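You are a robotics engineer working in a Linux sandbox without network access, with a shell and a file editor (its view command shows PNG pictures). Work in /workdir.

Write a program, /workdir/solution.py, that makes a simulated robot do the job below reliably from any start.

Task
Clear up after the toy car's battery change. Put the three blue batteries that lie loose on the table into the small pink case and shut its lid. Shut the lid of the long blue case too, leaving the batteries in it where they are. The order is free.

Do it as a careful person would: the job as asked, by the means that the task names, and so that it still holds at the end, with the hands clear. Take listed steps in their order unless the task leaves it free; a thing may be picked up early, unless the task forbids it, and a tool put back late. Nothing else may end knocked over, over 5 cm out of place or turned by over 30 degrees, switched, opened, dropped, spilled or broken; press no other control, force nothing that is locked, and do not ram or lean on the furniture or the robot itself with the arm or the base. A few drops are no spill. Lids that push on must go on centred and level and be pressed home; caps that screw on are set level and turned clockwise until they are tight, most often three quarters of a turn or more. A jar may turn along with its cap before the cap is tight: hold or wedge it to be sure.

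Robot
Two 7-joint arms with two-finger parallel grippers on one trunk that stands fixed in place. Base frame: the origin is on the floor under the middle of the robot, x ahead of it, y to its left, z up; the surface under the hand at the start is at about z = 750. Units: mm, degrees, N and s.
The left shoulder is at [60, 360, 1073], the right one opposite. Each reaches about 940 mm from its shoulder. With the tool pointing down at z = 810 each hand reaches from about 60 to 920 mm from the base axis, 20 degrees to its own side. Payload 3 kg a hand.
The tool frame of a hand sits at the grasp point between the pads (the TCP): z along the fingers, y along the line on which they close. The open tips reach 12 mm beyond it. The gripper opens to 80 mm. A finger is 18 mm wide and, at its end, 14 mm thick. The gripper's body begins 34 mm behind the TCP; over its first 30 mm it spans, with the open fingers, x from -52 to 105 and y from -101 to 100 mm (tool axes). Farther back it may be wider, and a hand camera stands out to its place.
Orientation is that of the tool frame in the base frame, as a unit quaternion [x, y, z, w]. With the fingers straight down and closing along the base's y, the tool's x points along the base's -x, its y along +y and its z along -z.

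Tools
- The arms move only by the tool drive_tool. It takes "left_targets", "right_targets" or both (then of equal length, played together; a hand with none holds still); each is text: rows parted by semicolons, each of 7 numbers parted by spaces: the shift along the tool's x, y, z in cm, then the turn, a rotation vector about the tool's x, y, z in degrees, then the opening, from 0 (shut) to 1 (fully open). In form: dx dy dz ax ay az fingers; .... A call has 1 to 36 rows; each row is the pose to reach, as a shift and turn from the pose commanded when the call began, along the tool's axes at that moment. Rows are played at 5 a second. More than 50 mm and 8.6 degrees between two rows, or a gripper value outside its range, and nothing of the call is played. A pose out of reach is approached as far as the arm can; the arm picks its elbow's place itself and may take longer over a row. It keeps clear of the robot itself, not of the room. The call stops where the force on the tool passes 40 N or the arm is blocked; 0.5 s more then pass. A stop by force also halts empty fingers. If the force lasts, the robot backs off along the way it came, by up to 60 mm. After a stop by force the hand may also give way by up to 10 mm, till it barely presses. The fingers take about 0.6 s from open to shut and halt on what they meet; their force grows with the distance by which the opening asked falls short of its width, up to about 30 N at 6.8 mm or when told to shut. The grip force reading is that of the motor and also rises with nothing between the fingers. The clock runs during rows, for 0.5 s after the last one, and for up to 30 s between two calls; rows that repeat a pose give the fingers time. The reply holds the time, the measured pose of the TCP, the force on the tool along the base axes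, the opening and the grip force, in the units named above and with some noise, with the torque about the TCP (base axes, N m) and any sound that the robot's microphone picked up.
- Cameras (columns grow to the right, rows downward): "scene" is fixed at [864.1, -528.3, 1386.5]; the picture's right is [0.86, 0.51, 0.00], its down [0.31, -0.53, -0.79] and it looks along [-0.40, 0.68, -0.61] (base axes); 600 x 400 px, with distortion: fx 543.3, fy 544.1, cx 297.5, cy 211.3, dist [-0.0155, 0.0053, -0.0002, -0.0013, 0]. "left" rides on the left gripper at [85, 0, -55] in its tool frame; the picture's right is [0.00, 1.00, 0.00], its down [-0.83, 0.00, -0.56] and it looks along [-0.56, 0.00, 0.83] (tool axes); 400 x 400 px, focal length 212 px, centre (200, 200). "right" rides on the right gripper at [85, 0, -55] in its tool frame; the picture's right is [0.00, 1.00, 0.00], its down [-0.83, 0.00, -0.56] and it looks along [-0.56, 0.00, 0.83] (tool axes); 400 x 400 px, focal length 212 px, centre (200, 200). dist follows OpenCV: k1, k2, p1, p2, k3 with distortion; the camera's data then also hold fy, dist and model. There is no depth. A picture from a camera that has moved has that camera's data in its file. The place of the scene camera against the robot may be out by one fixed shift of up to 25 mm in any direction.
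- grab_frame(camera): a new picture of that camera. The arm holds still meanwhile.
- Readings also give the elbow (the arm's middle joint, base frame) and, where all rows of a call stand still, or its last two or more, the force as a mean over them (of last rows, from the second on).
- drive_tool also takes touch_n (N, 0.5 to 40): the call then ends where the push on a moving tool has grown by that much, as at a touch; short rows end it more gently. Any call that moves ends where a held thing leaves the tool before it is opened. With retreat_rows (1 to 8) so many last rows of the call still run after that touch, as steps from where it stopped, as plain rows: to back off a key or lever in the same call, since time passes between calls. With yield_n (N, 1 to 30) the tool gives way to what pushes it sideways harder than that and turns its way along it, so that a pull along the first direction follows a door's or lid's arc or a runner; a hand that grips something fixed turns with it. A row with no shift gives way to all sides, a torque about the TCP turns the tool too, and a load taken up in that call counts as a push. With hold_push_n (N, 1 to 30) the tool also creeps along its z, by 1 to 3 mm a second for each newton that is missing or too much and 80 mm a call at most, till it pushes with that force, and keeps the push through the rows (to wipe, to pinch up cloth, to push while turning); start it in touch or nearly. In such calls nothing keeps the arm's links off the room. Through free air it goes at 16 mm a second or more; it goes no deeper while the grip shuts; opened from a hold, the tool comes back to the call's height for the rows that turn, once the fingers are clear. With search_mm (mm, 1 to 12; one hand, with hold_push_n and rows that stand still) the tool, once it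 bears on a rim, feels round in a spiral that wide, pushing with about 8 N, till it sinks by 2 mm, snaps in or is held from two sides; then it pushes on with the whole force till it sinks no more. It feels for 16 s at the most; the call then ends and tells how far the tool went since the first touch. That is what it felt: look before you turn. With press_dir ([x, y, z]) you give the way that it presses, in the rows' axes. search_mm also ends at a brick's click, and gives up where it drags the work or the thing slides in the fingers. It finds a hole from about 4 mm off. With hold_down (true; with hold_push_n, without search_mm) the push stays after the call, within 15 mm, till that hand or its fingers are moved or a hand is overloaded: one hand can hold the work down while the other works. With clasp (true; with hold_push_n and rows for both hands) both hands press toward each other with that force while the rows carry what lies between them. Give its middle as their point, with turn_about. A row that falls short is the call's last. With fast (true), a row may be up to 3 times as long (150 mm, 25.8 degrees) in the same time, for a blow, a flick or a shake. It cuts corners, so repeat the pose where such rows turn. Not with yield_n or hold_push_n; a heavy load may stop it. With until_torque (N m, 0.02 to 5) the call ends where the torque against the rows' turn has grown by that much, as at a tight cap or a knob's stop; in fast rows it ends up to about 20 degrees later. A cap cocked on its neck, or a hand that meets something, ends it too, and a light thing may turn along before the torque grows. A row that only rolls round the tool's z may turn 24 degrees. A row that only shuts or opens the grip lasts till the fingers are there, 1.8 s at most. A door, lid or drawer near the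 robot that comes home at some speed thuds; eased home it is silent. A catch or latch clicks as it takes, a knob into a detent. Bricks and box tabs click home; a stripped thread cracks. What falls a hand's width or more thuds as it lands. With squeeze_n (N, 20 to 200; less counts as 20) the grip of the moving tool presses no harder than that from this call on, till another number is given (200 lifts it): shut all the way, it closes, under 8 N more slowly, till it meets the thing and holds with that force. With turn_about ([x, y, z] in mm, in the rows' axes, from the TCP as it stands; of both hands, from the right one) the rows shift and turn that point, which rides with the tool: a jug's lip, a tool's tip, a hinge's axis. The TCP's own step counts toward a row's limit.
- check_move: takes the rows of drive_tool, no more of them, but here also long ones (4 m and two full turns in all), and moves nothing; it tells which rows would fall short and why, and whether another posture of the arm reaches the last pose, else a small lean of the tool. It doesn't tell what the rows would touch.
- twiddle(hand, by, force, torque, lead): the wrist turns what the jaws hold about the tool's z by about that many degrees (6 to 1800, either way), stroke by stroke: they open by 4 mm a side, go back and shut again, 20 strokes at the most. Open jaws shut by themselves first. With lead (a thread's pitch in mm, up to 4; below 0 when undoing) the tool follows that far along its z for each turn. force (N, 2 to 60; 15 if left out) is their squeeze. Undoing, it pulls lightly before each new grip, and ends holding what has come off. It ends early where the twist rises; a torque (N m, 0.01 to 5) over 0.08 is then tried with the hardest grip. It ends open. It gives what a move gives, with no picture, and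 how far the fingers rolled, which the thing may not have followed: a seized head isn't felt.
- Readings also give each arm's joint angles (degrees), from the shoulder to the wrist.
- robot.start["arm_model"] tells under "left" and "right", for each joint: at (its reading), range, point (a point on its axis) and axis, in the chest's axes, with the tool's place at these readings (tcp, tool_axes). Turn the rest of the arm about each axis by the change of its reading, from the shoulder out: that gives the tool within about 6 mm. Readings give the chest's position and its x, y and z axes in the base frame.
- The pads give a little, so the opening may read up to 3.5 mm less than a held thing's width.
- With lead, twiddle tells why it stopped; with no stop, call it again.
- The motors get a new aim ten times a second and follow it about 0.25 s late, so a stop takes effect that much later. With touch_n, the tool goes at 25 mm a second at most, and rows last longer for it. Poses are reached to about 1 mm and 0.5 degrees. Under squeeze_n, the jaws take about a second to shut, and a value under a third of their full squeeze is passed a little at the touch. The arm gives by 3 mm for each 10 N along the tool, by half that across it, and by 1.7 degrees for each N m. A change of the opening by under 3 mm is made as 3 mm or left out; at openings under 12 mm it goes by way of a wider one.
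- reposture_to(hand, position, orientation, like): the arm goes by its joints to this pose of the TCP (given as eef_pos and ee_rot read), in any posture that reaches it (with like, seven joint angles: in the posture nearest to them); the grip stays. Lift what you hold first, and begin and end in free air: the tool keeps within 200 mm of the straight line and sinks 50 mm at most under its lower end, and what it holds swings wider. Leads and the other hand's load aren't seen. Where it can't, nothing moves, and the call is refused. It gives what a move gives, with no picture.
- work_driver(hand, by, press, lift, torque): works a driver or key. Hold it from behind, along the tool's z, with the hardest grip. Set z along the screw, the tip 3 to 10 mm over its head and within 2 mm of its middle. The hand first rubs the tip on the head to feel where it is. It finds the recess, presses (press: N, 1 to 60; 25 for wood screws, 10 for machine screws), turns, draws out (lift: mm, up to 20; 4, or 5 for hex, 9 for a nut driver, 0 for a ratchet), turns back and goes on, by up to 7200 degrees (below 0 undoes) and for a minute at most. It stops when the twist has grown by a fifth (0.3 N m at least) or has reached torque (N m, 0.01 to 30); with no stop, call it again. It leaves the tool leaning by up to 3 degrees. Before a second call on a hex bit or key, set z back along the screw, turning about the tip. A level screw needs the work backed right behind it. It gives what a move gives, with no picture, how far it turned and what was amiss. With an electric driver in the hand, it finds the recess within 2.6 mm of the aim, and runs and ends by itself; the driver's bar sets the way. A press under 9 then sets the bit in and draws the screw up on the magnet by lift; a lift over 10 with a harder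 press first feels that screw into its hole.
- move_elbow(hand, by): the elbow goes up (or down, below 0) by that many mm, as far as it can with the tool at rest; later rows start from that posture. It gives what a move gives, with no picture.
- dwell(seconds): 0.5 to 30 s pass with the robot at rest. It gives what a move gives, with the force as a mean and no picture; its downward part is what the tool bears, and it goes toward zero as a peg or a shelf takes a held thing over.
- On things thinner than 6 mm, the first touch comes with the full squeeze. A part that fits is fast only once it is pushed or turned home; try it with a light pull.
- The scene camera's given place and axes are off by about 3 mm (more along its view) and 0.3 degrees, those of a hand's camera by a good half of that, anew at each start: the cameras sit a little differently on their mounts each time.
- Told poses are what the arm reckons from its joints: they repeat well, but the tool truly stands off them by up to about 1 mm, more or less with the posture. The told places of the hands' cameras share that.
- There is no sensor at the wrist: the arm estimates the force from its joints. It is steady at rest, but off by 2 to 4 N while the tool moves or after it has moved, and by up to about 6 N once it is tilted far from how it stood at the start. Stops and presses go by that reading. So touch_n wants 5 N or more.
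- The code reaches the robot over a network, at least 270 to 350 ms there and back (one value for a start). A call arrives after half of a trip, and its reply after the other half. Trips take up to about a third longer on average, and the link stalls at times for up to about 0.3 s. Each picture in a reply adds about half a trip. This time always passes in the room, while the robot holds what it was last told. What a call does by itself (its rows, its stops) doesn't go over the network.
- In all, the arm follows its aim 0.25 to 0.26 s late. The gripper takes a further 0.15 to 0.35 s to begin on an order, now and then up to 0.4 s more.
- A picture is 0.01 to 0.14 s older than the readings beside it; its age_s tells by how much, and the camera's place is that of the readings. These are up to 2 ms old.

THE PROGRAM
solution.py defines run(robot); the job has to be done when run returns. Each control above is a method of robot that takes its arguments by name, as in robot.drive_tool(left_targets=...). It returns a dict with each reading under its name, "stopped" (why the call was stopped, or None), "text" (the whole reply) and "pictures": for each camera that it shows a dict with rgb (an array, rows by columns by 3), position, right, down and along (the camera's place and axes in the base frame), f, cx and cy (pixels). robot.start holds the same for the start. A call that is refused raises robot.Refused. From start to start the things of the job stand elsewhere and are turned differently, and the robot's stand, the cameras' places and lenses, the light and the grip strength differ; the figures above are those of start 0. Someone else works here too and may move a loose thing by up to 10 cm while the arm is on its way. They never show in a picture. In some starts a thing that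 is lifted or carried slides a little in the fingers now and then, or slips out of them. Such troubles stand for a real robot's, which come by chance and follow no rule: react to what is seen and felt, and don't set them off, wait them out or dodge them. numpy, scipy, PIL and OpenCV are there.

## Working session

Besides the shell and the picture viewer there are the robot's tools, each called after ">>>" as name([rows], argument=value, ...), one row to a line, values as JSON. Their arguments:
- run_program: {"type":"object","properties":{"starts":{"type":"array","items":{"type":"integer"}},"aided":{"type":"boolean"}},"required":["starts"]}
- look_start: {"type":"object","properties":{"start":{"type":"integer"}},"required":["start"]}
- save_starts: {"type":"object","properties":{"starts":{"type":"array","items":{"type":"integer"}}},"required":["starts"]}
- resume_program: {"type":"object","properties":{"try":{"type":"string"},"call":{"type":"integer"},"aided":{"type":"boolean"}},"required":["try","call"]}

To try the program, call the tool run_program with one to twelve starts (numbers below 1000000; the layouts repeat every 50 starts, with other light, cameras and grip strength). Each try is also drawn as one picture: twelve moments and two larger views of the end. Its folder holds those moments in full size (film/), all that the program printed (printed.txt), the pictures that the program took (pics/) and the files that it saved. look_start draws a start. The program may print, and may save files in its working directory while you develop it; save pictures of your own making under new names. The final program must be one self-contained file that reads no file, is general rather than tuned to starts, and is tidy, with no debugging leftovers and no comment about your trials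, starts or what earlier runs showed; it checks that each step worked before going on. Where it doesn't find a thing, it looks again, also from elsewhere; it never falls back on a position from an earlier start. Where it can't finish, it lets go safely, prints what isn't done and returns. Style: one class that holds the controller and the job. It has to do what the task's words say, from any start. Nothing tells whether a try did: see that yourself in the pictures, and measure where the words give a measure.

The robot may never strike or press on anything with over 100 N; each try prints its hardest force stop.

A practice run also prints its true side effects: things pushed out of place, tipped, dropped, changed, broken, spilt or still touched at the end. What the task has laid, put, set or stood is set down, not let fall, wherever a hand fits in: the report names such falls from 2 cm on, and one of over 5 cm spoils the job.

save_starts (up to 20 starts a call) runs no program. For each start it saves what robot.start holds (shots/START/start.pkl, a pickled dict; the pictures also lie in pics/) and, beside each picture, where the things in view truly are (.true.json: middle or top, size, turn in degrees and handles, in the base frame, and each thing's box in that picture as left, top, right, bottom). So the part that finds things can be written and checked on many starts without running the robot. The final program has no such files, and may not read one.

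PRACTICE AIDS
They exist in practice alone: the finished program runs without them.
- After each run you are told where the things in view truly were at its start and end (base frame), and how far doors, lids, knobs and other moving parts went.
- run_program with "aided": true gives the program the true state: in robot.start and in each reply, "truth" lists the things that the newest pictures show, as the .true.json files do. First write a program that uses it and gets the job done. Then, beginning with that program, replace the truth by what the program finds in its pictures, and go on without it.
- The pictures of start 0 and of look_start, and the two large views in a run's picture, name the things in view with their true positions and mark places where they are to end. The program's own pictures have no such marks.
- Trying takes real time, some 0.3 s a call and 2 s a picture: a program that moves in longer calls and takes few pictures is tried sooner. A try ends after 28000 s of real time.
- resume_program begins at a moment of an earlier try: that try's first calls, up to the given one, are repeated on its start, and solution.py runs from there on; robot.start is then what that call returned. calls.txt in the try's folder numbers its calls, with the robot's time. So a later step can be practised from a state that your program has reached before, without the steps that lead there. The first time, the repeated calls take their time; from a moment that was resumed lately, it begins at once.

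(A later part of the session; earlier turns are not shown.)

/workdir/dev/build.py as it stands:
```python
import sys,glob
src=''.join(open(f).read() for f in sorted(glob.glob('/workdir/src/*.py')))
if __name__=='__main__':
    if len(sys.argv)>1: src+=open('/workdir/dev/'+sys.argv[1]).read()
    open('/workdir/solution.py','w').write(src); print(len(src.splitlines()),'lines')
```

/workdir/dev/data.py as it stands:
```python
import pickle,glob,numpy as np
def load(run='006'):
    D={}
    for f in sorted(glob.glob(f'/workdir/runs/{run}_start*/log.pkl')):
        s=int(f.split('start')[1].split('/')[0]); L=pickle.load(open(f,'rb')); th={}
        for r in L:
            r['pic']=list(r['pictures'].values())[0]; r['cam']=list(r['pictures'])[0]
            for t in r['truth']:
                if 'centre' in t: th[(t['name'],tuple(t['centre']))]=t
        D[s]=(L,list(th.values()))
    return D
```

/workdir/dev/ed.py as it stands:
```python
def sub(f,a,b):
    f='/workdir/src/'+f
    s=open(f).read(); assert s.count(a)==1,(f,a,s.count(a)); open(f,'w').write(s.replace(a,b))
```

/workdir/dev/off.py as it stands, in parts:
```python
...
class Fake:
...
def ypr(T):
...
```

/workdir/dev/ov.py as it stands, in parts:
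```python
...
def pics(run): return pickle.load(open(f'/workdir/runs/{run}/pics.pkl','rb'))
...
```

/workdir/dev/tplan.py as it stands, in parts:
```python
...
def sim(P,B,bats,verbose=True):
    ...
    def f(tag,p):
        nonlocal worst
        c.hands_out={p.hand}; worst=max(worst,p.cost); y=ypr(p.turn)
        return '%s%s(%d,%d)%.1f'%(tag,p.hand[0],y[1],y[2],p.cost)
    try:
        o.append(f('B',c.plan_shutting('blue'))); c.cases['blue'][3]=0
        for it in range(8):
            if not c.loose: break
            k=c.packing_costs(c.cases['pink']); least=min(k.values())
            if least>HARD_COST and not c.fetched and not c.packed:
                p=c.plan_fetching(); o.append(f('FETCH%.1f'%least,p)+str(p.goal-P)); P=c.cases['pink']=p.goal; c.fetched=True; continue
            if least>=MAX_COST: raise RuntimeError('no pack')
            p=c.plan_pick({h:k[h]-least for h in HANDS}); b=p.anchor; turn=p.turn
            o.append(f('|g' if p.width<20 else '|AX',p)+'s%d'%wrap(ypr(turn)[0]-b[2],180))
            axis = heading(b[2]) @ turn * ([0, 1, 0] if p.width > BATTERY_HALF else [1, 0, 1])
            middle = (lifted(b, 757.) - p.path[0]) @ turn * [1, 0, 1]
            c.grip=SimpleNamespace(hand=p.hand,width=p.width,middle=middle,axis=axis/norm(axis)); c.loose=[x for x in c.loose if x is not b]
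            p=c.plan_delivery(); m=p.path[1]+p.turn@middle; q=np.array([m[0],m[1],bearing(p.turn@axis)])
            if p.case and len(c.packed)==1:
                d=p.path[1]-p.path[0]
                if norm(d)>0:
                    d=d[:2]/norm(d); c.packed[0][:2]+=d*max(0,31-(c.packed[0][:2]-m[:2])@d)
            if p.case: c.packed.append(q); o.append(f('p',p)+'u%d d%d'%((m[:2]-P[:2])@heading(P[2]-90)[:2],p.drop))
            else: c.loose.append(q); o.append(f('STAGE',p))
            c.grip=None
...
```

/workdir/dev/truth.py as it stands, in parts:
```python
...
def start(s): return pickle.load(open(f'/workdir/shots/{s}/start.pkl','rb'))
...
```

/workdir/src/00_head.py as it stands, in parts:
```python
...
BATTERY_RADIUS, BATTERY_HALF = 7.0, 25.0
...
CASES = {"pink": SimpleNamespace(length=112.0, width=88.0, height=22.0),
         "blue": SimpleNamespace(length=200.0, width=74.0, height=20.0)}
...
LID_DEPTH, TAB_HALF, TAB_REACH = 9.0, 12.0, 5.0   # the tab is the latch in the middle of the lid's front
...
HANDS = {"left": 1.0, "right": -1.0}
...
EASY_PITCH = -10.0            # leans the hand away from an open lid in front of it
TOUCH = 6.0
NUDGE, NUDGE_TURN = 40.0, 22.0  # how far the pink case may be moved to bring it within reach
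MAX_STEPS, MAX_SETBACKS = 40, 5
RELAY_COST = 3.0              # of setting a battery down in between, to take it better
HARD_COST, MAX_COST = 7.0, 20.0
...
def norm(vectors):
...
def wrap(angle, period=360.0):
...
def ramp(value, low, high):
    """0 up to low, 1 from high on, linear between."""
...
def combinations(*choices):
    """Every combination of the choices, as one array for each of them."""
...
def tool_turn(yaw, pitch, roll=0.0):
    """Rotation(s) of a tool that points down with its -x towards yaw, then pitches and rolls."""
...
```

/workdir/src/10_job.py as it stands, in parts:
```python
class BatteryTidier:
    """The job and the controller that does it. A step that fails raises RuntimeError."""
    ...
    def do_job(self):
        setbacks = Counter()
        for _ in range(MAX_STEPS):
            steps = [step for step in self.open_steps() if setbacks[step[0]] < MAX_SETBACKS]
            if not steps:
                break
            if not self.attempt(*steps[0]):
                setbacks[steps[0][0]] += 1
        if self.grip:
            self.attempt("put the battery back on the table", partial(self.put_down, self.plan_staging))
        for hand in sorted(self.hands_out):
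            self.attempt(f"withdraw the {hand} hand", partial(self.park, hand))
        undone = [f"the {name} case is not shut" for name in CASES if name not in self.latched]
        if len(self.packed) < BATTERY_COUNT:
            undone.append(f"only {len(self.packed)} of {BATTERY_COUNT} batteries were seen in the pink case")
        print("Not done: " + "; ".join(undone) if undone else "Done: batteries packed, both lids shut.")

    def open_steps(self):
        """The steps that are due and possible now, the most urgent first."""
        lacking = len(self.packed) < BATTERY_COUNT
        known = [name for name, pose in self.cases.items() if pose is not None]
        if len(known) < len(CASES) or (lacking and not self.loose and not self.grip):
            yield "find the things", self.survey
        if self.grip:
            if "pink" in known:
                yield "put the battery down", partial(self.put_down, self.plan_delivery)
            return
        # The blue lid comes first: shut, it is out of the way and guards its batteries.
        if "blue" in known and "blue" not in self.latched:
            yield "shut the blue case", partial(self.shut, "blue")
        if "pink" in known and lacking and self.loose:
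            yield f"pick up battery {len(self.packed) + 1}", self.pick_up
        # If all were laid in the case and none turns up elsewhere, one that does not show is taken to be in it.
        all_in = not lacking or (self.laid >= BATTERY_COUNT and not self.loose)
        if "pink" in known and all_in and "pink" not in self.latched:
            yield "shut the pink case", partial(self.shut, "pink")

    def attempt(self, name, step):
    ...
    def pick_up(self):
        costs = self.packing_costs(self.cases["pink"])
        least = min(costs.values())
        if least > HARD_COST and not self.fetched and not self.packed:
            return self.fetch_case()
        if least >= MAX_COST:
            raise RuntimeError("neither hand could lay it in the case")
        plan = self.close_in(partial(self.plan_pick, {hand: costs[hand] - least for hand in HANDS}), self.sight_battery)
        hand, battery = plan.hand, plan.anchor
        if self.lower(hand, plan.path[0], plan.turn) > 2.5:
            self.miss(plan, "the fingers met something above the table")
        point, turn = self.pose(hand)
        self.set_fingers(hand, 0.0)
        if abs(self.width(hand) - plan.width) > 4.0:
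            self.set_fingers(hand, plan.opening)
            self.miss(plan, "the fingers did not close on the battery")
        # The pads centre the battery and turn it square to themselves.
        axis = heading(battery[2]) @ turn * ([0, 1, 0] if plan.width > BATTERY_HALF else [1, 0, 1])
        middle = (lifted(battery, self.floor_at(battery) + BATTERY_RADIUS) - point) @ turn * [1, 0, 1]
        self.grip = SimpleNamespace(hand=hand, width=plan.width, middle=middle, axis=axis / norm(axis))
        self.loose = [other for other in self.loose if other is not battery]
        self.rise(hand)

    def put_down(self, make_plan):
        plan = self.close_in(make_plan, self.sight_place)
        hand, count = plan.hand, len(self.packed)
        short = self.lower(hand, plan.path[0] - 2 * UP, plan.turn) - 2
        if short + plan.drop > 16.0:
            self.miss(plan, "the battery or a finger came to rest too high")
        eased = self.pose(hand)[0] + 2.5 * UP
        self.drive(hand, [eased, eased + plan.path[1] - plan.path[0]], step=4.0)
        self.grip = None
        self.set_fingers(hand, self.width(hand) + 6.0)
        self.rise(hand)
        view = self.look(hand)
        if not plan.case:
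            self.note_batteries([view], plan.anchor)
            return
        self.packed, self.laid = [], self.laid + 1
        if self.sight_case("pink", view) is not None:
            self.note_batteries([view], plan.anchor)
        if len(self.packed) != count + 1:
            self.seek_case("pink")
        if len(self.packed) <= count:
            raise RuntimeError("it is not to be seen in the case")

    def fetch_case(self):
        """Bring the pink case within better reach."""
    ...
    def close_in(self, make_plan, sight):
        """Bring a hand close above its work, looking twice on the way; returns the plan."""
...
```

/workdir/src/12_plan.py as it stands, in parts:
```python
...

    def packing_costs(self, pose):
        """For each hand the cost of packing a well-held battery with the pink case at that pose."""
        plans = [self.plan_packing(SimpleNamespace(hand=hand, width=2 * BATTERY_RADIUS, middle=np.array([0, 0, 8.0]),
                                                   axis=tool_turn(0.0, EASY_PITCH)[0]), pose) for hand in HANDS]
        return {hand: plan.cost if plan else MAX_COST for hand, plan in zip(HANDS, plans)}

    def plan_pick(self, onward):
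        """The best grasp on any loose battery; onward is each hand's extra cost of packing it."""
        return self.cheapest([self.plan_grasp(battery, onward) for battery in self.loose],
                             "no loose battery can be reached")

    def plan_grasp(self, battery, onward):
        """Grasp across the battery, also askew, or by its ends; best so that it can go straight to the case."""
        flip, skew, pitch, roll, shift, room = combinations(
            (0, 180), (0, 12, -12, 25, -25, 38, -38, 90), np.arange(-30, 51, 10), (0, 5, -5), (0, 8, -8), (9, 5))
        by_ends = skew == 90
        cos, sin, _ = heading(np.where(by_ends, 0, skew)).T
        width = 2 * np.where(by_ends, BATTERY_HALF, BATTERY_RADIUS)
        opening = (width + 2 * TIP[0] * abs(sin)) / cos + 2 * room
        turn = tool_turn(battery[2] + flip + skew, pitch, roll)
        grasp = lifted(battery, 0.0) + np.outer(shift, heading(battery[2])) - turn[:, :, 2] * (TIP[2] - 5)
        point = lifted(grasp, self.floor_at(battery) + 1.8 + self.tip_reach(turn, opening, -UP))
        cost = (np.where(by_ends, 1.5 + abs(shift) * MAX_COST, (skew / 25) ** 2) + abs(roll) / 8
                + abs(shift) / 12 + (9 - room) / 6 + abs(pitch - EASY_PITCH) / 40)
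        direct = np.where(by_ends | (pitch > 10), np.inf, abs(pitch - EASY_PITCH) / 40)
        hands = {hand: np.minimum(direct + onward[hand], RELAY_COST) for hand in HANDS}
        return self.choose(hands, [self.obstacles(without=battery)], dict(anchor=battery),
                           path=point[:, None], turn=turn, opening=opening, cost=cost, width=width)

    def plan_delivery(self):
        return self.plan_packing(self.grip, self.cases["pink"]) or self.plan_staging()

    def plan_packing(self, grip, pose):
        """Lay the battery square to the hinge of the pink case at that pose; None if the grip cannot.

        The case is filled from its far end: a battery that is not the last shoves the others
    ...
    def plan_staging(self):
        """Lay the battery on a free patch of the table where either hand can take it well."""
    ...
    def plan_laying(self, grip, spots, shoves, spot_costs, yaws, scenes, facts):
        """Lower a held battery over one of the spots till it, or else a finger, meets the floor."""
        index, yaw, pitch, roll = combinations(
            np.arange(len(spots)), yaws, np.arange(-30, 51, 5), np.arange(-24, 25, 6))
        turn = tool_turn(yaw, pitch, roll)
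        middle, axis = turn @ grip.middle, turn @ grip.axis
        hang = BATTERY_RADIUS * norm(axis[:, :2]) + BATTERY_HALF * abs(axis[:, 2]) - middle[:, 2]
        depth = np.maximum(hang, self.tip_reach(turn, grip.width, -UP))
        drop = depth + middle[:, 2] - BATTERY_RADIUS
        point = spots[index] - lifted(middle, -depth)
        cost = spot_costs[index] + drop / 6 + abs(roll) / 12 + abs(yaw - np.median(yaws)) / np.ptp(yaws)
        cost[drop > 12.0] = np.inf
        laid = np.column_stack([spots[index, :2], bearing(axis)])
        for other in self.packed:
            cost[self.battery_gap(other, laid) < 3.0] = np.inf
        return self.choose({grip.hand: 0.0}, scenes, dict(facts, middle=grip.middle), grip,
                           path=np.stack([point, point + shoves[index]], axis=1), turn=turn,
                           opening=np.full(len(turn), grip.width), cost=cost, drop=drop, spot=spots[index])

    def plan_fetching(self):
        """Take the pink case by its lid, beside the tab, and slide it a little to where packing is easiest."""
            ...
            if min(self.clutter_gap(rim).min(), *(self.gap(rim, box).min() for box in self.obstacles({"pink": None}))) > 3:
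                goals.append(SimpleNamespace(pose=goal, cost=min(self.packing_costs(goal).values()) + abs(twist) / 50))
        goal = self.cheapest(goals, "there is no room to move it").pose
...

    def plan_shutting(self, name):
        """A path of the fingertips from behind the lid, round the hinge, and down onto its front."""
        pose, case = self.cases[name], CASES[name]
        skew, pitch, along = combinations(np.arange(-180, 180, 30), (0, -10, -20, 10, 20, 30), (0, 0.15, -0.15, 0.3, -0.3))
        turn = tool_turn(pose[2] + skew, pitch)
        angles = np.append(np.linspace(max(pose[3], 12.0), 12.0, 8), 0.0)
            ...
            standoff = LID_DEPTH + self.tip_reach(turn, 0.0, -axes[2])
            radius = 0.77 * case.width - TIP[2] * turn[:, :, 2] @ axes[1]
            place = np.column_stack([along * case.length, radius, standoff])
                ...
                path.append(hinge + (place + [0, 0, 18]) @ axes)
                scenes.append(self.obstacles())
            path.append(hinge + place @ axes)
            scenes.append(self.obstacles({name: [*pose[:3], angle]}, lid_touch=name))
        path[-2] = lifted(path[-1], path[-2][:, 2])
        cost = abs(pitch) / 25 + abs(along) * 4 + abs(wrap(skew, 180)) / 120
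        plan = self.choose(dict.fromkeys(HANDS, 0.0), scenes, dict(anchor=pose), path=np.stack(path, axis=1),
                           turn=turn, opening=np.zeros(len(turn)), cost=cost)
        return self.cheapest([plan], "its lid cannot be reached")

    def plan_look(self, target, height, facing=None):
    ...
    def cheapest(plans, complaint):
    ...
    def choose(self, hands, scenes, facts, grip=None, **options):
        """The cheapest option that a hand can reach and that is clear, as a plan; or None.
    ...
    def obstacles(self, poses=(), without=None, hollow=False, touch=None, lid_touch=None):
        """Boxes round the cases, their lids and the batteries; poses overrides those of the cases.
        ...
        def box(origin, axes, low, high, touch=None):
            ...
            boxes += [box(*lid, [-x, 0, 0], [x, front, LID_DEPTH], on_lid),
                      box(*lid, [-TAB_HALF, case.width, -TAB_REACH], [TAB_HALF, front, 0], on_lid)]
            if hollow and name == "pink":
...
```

```bash
cd /workdir/dev; python - <<'E'
from ed import sub
sub('12_plan.py',"box(*lid, [-TAB_HALF, case.width, -TAB_REACH], [TAB_HALF, front, 0], on_lid)]","box(*lid, [-TAB_HALF, 0, -TAB_REACH], [TAB_HALF, front, 0], on_lid)]")
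sub('12_plan.py','''        skew, pitch, along = combinations(np.arange(-180, 180, 30), (0, -10, -20, 10, 20, 30), (0, 0.15, -0.15, 0.3, -0.3))
''','''        skew, pitch, along, lever = combinations(
            np.arange(-180, 180, 20), np.arange(-30, 41, 10), (0, 0.18, -0.18, 0.36, -0.36), (0.77, 0.88))
''')
sub('12_plan.py',"radius = 0.77 * case.width","radius = lever * case.width")
sub('12_plan.py',"cost = abs(pitch) / 25 + abs(along) * 4 + abs(wrap(skew, 180)) / 120","cost = abs(pitch) / 25 + abs(along) * 4 + abs(wrap(skew, 180)) / 120 + 6 * (lever - lever.min())")
sub('12_plan.py','''    def plan_shutting(self, name):
        """A path of the fingertips from behind the lid, round the hinge, and down onto its front."""
        pose, case = self.cases[name], CASES[name]
''','''    def plan_shutting(self, name, pose):
        """A path of the fingertips from behind the lid, round the hinge, and down onto its front; or None."""
        case = CASES[name]
''')
sub('12_plan.py',"scenes.append(self.obstacles())\n","scenes.append(self.obstacles({name: pose}))\n")
sub('12_plan.py','''        plan = self.choose(dict.fromkeys(HANDS, 0.0), scenes, dict(anchor=pose), path=np.stack(path, axis=1),
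                           turn=turn, opening=np.zeros(len(turn)), cost=cost)
        return self.cheapest([plan], "its lid cannot be reached")
''','''        return self.choose(dict.fromkeys(HANDS, 0.0), scenes, dict(anchor=pose), path=np.stack(path, axis=1),
                           turn=turn, opening=np.zeros(len(turn)), cost=cost)
''')
E
cat > thard.py <<'E'
from off import *
c=BatteryTidier(Fake(start(0)))
for xy in ((805,-31),(840,0),(860,120)):
  o=[]
  for yaw in range(-180,180,30):
    P=np.array([*xy,yaw,90.]); c.cases=dict(pink=P,blue=np.array([620,-280,0,0.]))
    t=time.time(); p=c.plan_shutting('pink',P); t=time.time()-t
    k=c.packing_costs(P)
    o.append('%d:%s/%.1f'%(yaw,'%.1f(%d)'%(p.cost,ypr(p.turn)[1]) if p else '--',min(k.values())))
  print(xy,*o,'%.1f'%t,flush=True)
E
OMP_NUM_THREADS=1 python thard.py
cat > jumps.py <<'E'
import pickle,sys,glob,numpy as np
for f in sorted(glob.glob('/workdir/runs/%s*/pics.pkl'%sys.argv[1])):
    P=pickle.load(open(f,'rb')); seen=[]; out=[]
    for k,r in enumerate(P):
        for t in r.get('truth') or []:
            if t['name'] in('toy car battery','pink case','blue case') and 'centre' in t and t['centre'][2]<(759 if 'batt' in t['name'] else 770):
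                if not any(n==t['name'] and np.linalg.norm(np.subtract(c,t['centre']))<6 for n,c in seen):
                    seen.append((t['name'],t['centre']))
                    if k>5: out.append('%d:%s%s'%(k,t['name'][:4],[int(x) for x in t['centre'][:2]]))
    print(f.split('/')[-2],*out)
E
python jumps.py 00[89]; python jumps.py 011
```

```text
(805, -31) -180:1.8(30)/20.0 -150:1.6(-30)/20.0 -120:1.9(-30)/8.5 -90:2.1(-20)/5.9 -60:2.5(-20)/3.8 -30:4.2(-20)/2.6 0:5.7(-30)/2.3 30:4.9(30)/2.0 60:3.1(-30)/2.8 90:2.9(-30)/4.4 120:2.2(-20)/6.6 150:2.1(-30)/10.6 0.1
(840, 0) -180:3.6(40)/20.0 -150:3.6(40)/20.0 -120:3.4(30)/11.8 -90:3.5(-30)/7.6 -60:3.7(-30)/5.3 -30:6.4(-30)/3.5 0:--/4.6 30:6.3(30)/3.5 60:3.7(-30)/5.3 90:3.5(-30)/7.7 120:3.4(-30)/11.8 150:3.6(40)/20.0 0.1
(860, 120) -180:2.4(40)/20.0 -150:2.6(30)/20.0 -120:2.7(-20)/9.1 -90:3.8(30)/6.3 -60:5.6(30)/4.0 -30:--/2.7 0:--/2.8 30:5.3(30)/4.3 60:3.6(-20)/6.5 90:2.8(-20)/10.7 120:2.6(-30)/20.0 150:2.4(40)/20.0 0.1
008_start0
008_start26 18:toy [538, -2] 28:toy [501, 0]
008_start3 23:toy [539, -1]
008_start6
009_start24
009_start26 18:toy [541, 1] 28:toy [501, 2]
009_start8 11:pink[817, 75] 21:pink[823, 77]
011_start12
011_start14
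011_start18 11:pink[796, -42]
011_start24 11:pink[785, 36]
011_start29
011_start4 24:toy [498, -80]
```

```bash
cd /workdir/dev; python - <<'E'
from ed import sub
sub('12_plan.py','''    def plan_shutting(self, name, pose):
        """A path of the fingertips from behind the lid, round the hinge, and down onto its front; or None."""
        case = CASES[name]
''','''    def plan_shutting(self, name):
        """A path of the fingertips from behind the lid, round the hinge, and down onto its front."""
        pose, case = self.cases[name], CASES[name]
''')
sub('12_plan.py',"scenes.append(self.obstacles({name: pose}))\n","scenes.append(self.obstacles())\n")
sub('12_plan.py','''        return self.choose(dict.fromkeys(HANDS, 0.0), scenes, dict(anchor=pose), path=np.stack(path, axis=1),
                           turn=turn, opening=np.zeros(len(turn)), cost=cost)
''','''        plan = self.choose(dict.fromkeys(HANDS, 0.0), scenes, dict(anchor=pose), path=np.stack(path, axis=1),
                           turn=turn, opening=np.zeros(len(turn)), cost=cost)
        return self.cheapest([plan], "its lid cannot be reached")
''')
sub('12_plan.py','''    def packing_costs(self, pose):
        """For each hand the cost of packing a well-held battery with the pink case at that pose."""
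        plans = [self.plan_packing(SimpleNamespace(hand=hand, width=2 * BATTERY_RADIUS, middle=np.array([0, 0, 8.0]),
                                                   axis=tool_turn(0.0, EASY_PITCH)[0]), pose) for hand in HANDS]
        return {hand: plan.cost if plan else MAX_COST for hand, plan in zip(HANDS, plans)}

    def plan_pick(self, onward):
        """The best grasp on any loose battery; onward is each hand's extra cost of packing it."""
        return self.cheapest([self.plan_grasp(battery, onward) for battery in self.loose],
                             "no loose battery can be reached")

    def plan_grasp(self, battery, onward):
''','''    def packing_prospects(self, pose):
        """How each hand that can would pack a well-held battery, with the pink case at that pose."""
        grips = [SimpleNamespace(hand=hand, width=2 * BATTERY_RADIUS, middle=np.array([0, 0, 8.0]),
                                 axis=tool_turn(0.0, EASY_PITCH)[0]) for hand in HANDS]
        return [plan for plan in (self.plan_packing(grip, pose) for grip in grips) if plan]

    @staticmethod
    def least_cost(plans):
        return min((plan.cost for plan in plans), default=MAX_COST)

    def plan_pick(self, prospects):
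        """The best grasp on any loose battery, given the prospects of packing it."""
        return self.cheapest([self.plan_grasp(battery, prospects) for battery in self.loose],
                             "no loose battery can be reached")

    def plan_grasp(self, battery, prospects):
''')
sub('12_plan.py','''        direct = np.where(by_ends | (pitch > 10), np.inf, abs(pitch - EASY_PITCH) / 40)
        hands = {hand: np.minimum(direct + onward[hand], RELAY_COST) for hand in HANDS}
''','''        hands = dict.fromkeys(HANDS, RELAY_COST)
        for plan in prospects:
            onward = plan.cost - self.least_cost(prospects) + abs(pitch - plan.pitch) / 20
            hands[plan.hand] = np.where(by_ends | (pitch > 10), RELAY_COST, np.minimum(onward, RELAY_COST))
''')
sub('12_plan.py','''cost=cost, drop=drop, spot=spots[index])''','''cost=cost, drop=drop, pitch=pitch,
                           spot=spots[index])''')
sub('12_plan.py','''cost=min(self.packing_costs(goal).values()) + abs(twist) / 50))''','''cost=self.least_cost(self.packing_prospects(goal)) + abs(twist) / 50))''')
sub('10_job.py','''        costs = self.packing_costs(self.cases["pink"])
        least = min(costs.values())
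        if least > HARD_COST and not self.fetched and not self.packed:
            return self.fetch_case()
        if least >= MAX_COST:
            raise RuntimeError("neither hand could lay it in the case")
        plan = self.close_in(partial(self.plan_pick, {hand: costs[hand] - least for hand in HANDS}), self.sight_battery)
''','''        prospects = self.packing_prospects(self.cases["pink"])
        if not self.fetched and self.least_cost(prospects) > (2 if self.packed else 1) * HARD_COST:
            return self.fetch_case()
        if not prospects:
            raise RuntimeError("neither hand could lay it in the case")
        plan = self.close_in(partial(self.plan_pick, prospects), self.sight_battery)
''')
s=open('tplan.py').read()
s=s.replace("k=c.packing_costs(c.cases['pink']); least=min(k.values())","k=c.packing_prospects(c.cases['pink']); least=c.least_cost(k)").replace("if least>HARD_COST and not c.fetched and not c.packed:","if least>HARD_COST*(2 if c.packed else 1) and not c.fetched:").replace("c.plan_pick({h:k[h]-least for h in HANDS})","c.plan_pick(k)")
open('tplan.py','w').write(s)
E
(OMP_NUM_THREADS=1 python tplan.py 0 1 2 3 4 5 6 7 8 9 10 11 13 14 15 > a.txt 2>&1 &  OMP_NUM_THREADS=1 python tplan.py 16 17 18 19 20 21 22 23 24 25 26 27 28 29 > b.txt 2>&1; wait); cat a.txt b.txt | sed 's/B[lr](0,0)0\.[0-9] //; s/s0 / /g; s/  */ /g'
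```

```text
0 |gr(-10,0)0.8 pr(-20,0)2.1u25 d4 |gr(-10,0)1.4 pr(-20,0)1.5u7 d4 |gl(-20,0)1.3 pl(-20,0)1.7u-22 d0 |Pl(0,0)0.3 t18
1 |gr(-20,0)0.3 pr(-20,0)1.7u-19 d0 |gr(-10,0)0.6 pr(-20,0)1.7u-7 d4 |gl(-20,0)2.4 pl(-20,0)1.7u22 d0 |Pl(0,0)0.3 t17
2 |gl(-20,0)0.9 pl(-20,0)1.6u-20 d0 |gl(-20,0)0.7 pl(-20,0)0.9u-8 d0 |gl(-10,0)0.7 pl(-20,0)2.1u22 d4 |Pl(0,0)0.3 t27
3 |gr(-20,0)0.7 pr(-25,0)2.7u17 d2 |gr(-20,0)0.7 pr(-25,0)1.9u8 d2 |AXl(-10,0)5.0s-90 STAGEl(0,0)0.1 |gr(-20,0)1.3 pr(-25,0)2.1u-24 d2 |Pl(0,0)0.7 t30
4 |gr(-20,0)0.4 pr(-20,0)1.4u20 d0 |gl(-20,0)1.3 pl(-20,0)0.8u8 d0 |gl(-20,5)5.5s-38 pl(-20,0)1.4u-22 d1 |Pl(0,0)0.3 t10
5 |gr(-10,0)0.4 pr(-15,0)2.5u24 d2 |gr(-10,0)0.6s12 pr(-15,0)2.0u7 d2 |gl(-10,0)2.5 pl(-15,0)4.0u-22 d2 |Pl(0,0)0.3 t40
6 |gl(-10,0)1.0 pl(-20,0)2.1u-24 d4 |gl(-20,0)0.6 pl(-20,0)0.8u-8 d0 |gl(40,5)11.4s38 pl(5,-24)8.5u22 d10 |Pl(-10,0)0.8 t18
7 |gl(-20,0)0.9 pl(-20,0)1.5u20 d0 |gl(-20,0)0.5 pl(-20,0)0.8u8 d0 |gl(-10,0)0.7 pl(-20,0)2.0u-22 d4 |Pl(10,0)1.8 t8
8 FETCH20.0l(15,0)1.0[-35.3 -18.9 -22. 0. ] |gr(-20,0)1.2 pr(-30,6)6.8u7 d4 |gr(-20,0)0.9 pr(-30,6)7.1u7 d4 |gl(-20,-5)8.0s38 pl(-20,6)5.5u-25 d1 |Pl(-30,0)2.4 t32
9 |gl(-10,0)0.4 pl(-10,6)4.4u22 d0 |gl(-10,0)0.3 pl(-15,6)3.8u7 d2 |gl(-10,0)0.2 pl(-10,6)3.5u-25 d0 |Pl(0,0)0.3 t38
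10 |gl(-20,0)0.7 pl(-20,0)1.5u-19 d0 |gl(-20,0)0.4 pl(-20,0)0.8u-8 d0 |gl(-20,0)0.6 pl(-20,0)1.6u22 d0 |Pl(0,0)0.5 t13
11 |gr(-10,0)0.5 pr(-15,0)2.8u-22 d2 |gl(-20,0)0.9 pl(-20,0)0.8u-7 d0 |gl(-20,0)1.1s-12 pl(-20,0)1.6u22 d0 |Pl(0,0)0.4 t21
13 |gr(-20,0)0.4 pr(-20,0)1.5u-20 d0 |gr(-20,0)0.4 pr(-20,0)0.8u-8 d0 |gl(-20,0)1.2 pl(-20,0)1.6u22 d0 |Pl(0,0)0.3 t12
14 |gr(-10,0)0.6 pr(-15,18)6.6u12 d5 |gl(-10,0)3.4 STAGEl(-10,0)0.2 |gr(-10,0)0.8 pr(-15,18)5.6u7 d5 |gl(-10,-5)4.6 pl(-5,12)7.2u-25 d2 |Pl(-10,0)0.8 t46
15 |gl(-20,0)0.7 pl(-20,-6)2.3u-19 d0 |gl(-20,0)0.3 pl(-20,0)1.4u-7 d0 |gl(-20,0)0.6 pl(-20,0)1.6u22 d0 |Pl(0,0)0.4 t28
16 |gl(-20,0)1.0 pl(-20,6)2.3u22 d0 |gl(-20,0)0.8 pl(-25,0)1.4u8 d2 |gl(-20,0)0.5 pl(-20,0)2.0u-22 d0 |Pl(0,0)0.4 t24
17 |gr(-20,0)0.6 pr(-20,0)2.2u-15 d0 |gr(-10,0)0.5 pr(-20,0)2.2u-8 d4 |gl(-20,0)1.1 pl(-20,0)2.2u24 d0 |Pl(0,0)0.3 t21
18 FETCH8.4r(-15,0)0.8[-36.6 -16.1 -22. 0. ] |gr(-20,0)0.9s12 pr(-25,6)3.4u14 d2 |gr(-20,0)2.4s12 pr(-25,6)2.5u8 d2 |gr(-10,5)3.5s12 pr(-20,0)2.1u-22 d3 |Pl(-30,0)3.1 t45
19 |gl(-10,0)0.7 pl(-15,0)2.6u-19 d2 |gl(-10,-5)1.6 pl(-15,0)1.8u-8 d2 |gl(-20,5)3.8 pl(-20,0)2.0u22 d0 |Pl(0,0)0.3 t18
20 |gl(-20,0)0.8 pl(-20,0)1.6u-19 d0 |gl(-20,0)0.5 pl(-20,0)0.9u-8 d0 |gl(-10,0)0.7 pl(-20,0)2.1u22 d4 |Pr(0,0)0.7 t21
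21 |gr(-10,0)0.0 pr(-10,0)4.1u24 d0 |gr(-10,0)0.3 pr(-10,0)3.4u8 d0 |gr(0,0)0.9 pr(-10,0)4.5u-25 d4 |Pr(0,0)0.3 t45
22 |gr(-20,0)0.4 pr(-20,0)1.6u-20 d0 |gr(-20,0)1.5s25 pr(-20,0)0.9u-8 d0 |gl(-10,0)2.1 pl(-15,0)3.1u22 d2 |Pl(0,0)0.3 t23
23 |gr(-20,0)0.5 pr(-20,0)1.6u19 d0 |gr(-20,0)0.5 pr(-20,0)0.9u7 d0 |gr(-10,0)0.9s12 pr(-20,0)2.1u-22 d4 |Pr(0,0)0.7 t25
24 FETCH20.0l(0,0)0.6[-34.9 -19.5 -22. 0. ] |gr(-20,0)0.8 pr(-20,18)7.9u7 d4 |gr(-20,0)0.4 pr(-20,18)8.0u7 d4 |gl(-10,0)3.4 pl(-5,24)9.1u-17 d5 |Pl(-20,0)1.2 t82
25 |gl(-10,0)0.7 pl(-15,-6)3.2u-20 d2 |gl(-10,0)0.4 pl(-15,-6)2.4u-7 d2 |gl(-20,0)0.6 pl(-20,0)1.7u22 d0 |Pl(0,0)0.3 t24
26 |gr(-10,0)0.3 pr(-15,0)4.1u-19 d2 |gl(-10,0)3.5 STAGEl(-10,0)0.2 |gr(-10,0)0.8 pr(-15,0)3.2u-7 d2 |gl(40,0)5.4 STAGEl(40,0)0.2 |gr(-20,0)0.8 pr(-20,0)3.2u22 d0 |Pr(0,0)0.3 t55
27 |gr(-20,0)0.8 pr(-20,-6)2.5u-22 d0 |gl(-20,0)0.9 pl(-20,0)1.0u-8 d0 |gl(-10,0)0.6 pl(-20,0)2.2u22 d4 |Pl(0,0)0.3 t22
28 |gr(-20,0)0.3 pr(-20,0)1.5u19 d0 |gl(-20,0)1.3 pl(-20,0)0.9u7 d0 |gl(-20,5)4.0s-25 pl(-20,0)1.5u-22 d1 |Pl(0,0)0.3 t12
29 |gl(-20,0)1.8 pl(-30,0)2.6u20 d4 |gl(-20,0)0.9 pl(-25,0)1.8u8 d2 |gl(-10,0)0.9 pl(-25,0)2.4u-24 d6 |Pr(-30,0)5.5 t5
```

```bash
cd /workdir/dev; python - <<'E'
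from ed import sub
sub('12_plan.py','''    def plan_delivery(self):
        return self.plan_packing(self.grip, self.cases["pink"]) or self.plan_staging()
''','''    def plan_delivery(self):
        """Pack the held battery, or set it down first where a better grip on it would pay."""
        plan = self.plan_packing(self.grip, self.cases["pink"])
        direct = plan and plan.drop < MAX_DROP - 4 and plan.cost < self.grip.prospect + RELAY_COST + 1
        return plan if direct else self.plan_staging()
''')
sub('12_plan.py','''        cost[drop > 12.0] = np.inf
''','''        cost += 6 * ramp(drop, MAX_DROP - 6, MAX_DROP)
''')
sub('00_head.py',"TOUCH = 6.0\n","TOUCH = 6.0\nMAX_DROP = 16.0               # how far a battery may sink when it is let go\n")
sub('10_job.py',"if short + plan.drop > 16.0:","if short > max(MAX_DROP - plan.drop, 4.0):")
sub('10_job.py',"self.grip = SimpleNamespace(hand=hand, width=plan.width, middle=middle, axis=axis / norm(axis))","""self.grip = SimpleNamespace(hand=hand, width=plan.width, middle=middle, axis=axis / norm(axis),
                                    prospect=self.least_cost(prospects))""")
sub('10_job.py','''yield "put the battery down", partial''','''yield f"put down battery {len(self.packed) + 1}", partial''')
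sub('10_job.py','''        if self.grip:
            self.attempt("put the battery back on the table", partial(self.put_down, self.plan_staging))
''','''        for _ in range(MAX_SETBACKS):
            if self.grip:
                self.attempt("put the battery back on the table", partial(self.put_down, self.plan_staging))
''')
s=open('tplan.py').read()
s=s.replace("axis=axis/norm(axis)); c.loose","axis=axis/norm(axis),prospect=least); c.loose")
open('tplan.py','w').write(s)
E
OMP_NUM_THREADS=1 python tplan.py 6 4 && python build.py tail.py
```

```text
6 Br(0,0)0.3 |gl(-10,0)1.0s0 pl(-20,0)2.1u-24 d4 |gl(-20,0)0.6s0 pl(-20,0)0.8u-8 d0 |gl(40,5)11.4s38 STAGEl(35,0)0.3 |gl(-20,0)0.3s0 pl(-20,0)1.6u22 d0 |Pl(-10,0)0.8 t31
4 Br(0,0)0.3 |gr(-20,0)0.4s0 pr(-20,0)1.4u20 d0 |gl(-20,0)1.3s0 pl(-20,0)0.8u8 d0 |gl(-20,5)5.5s-38 pl(-20,0)1.4u-22 d1 |Pl(0,0)0.3 t12
1224 lines
```

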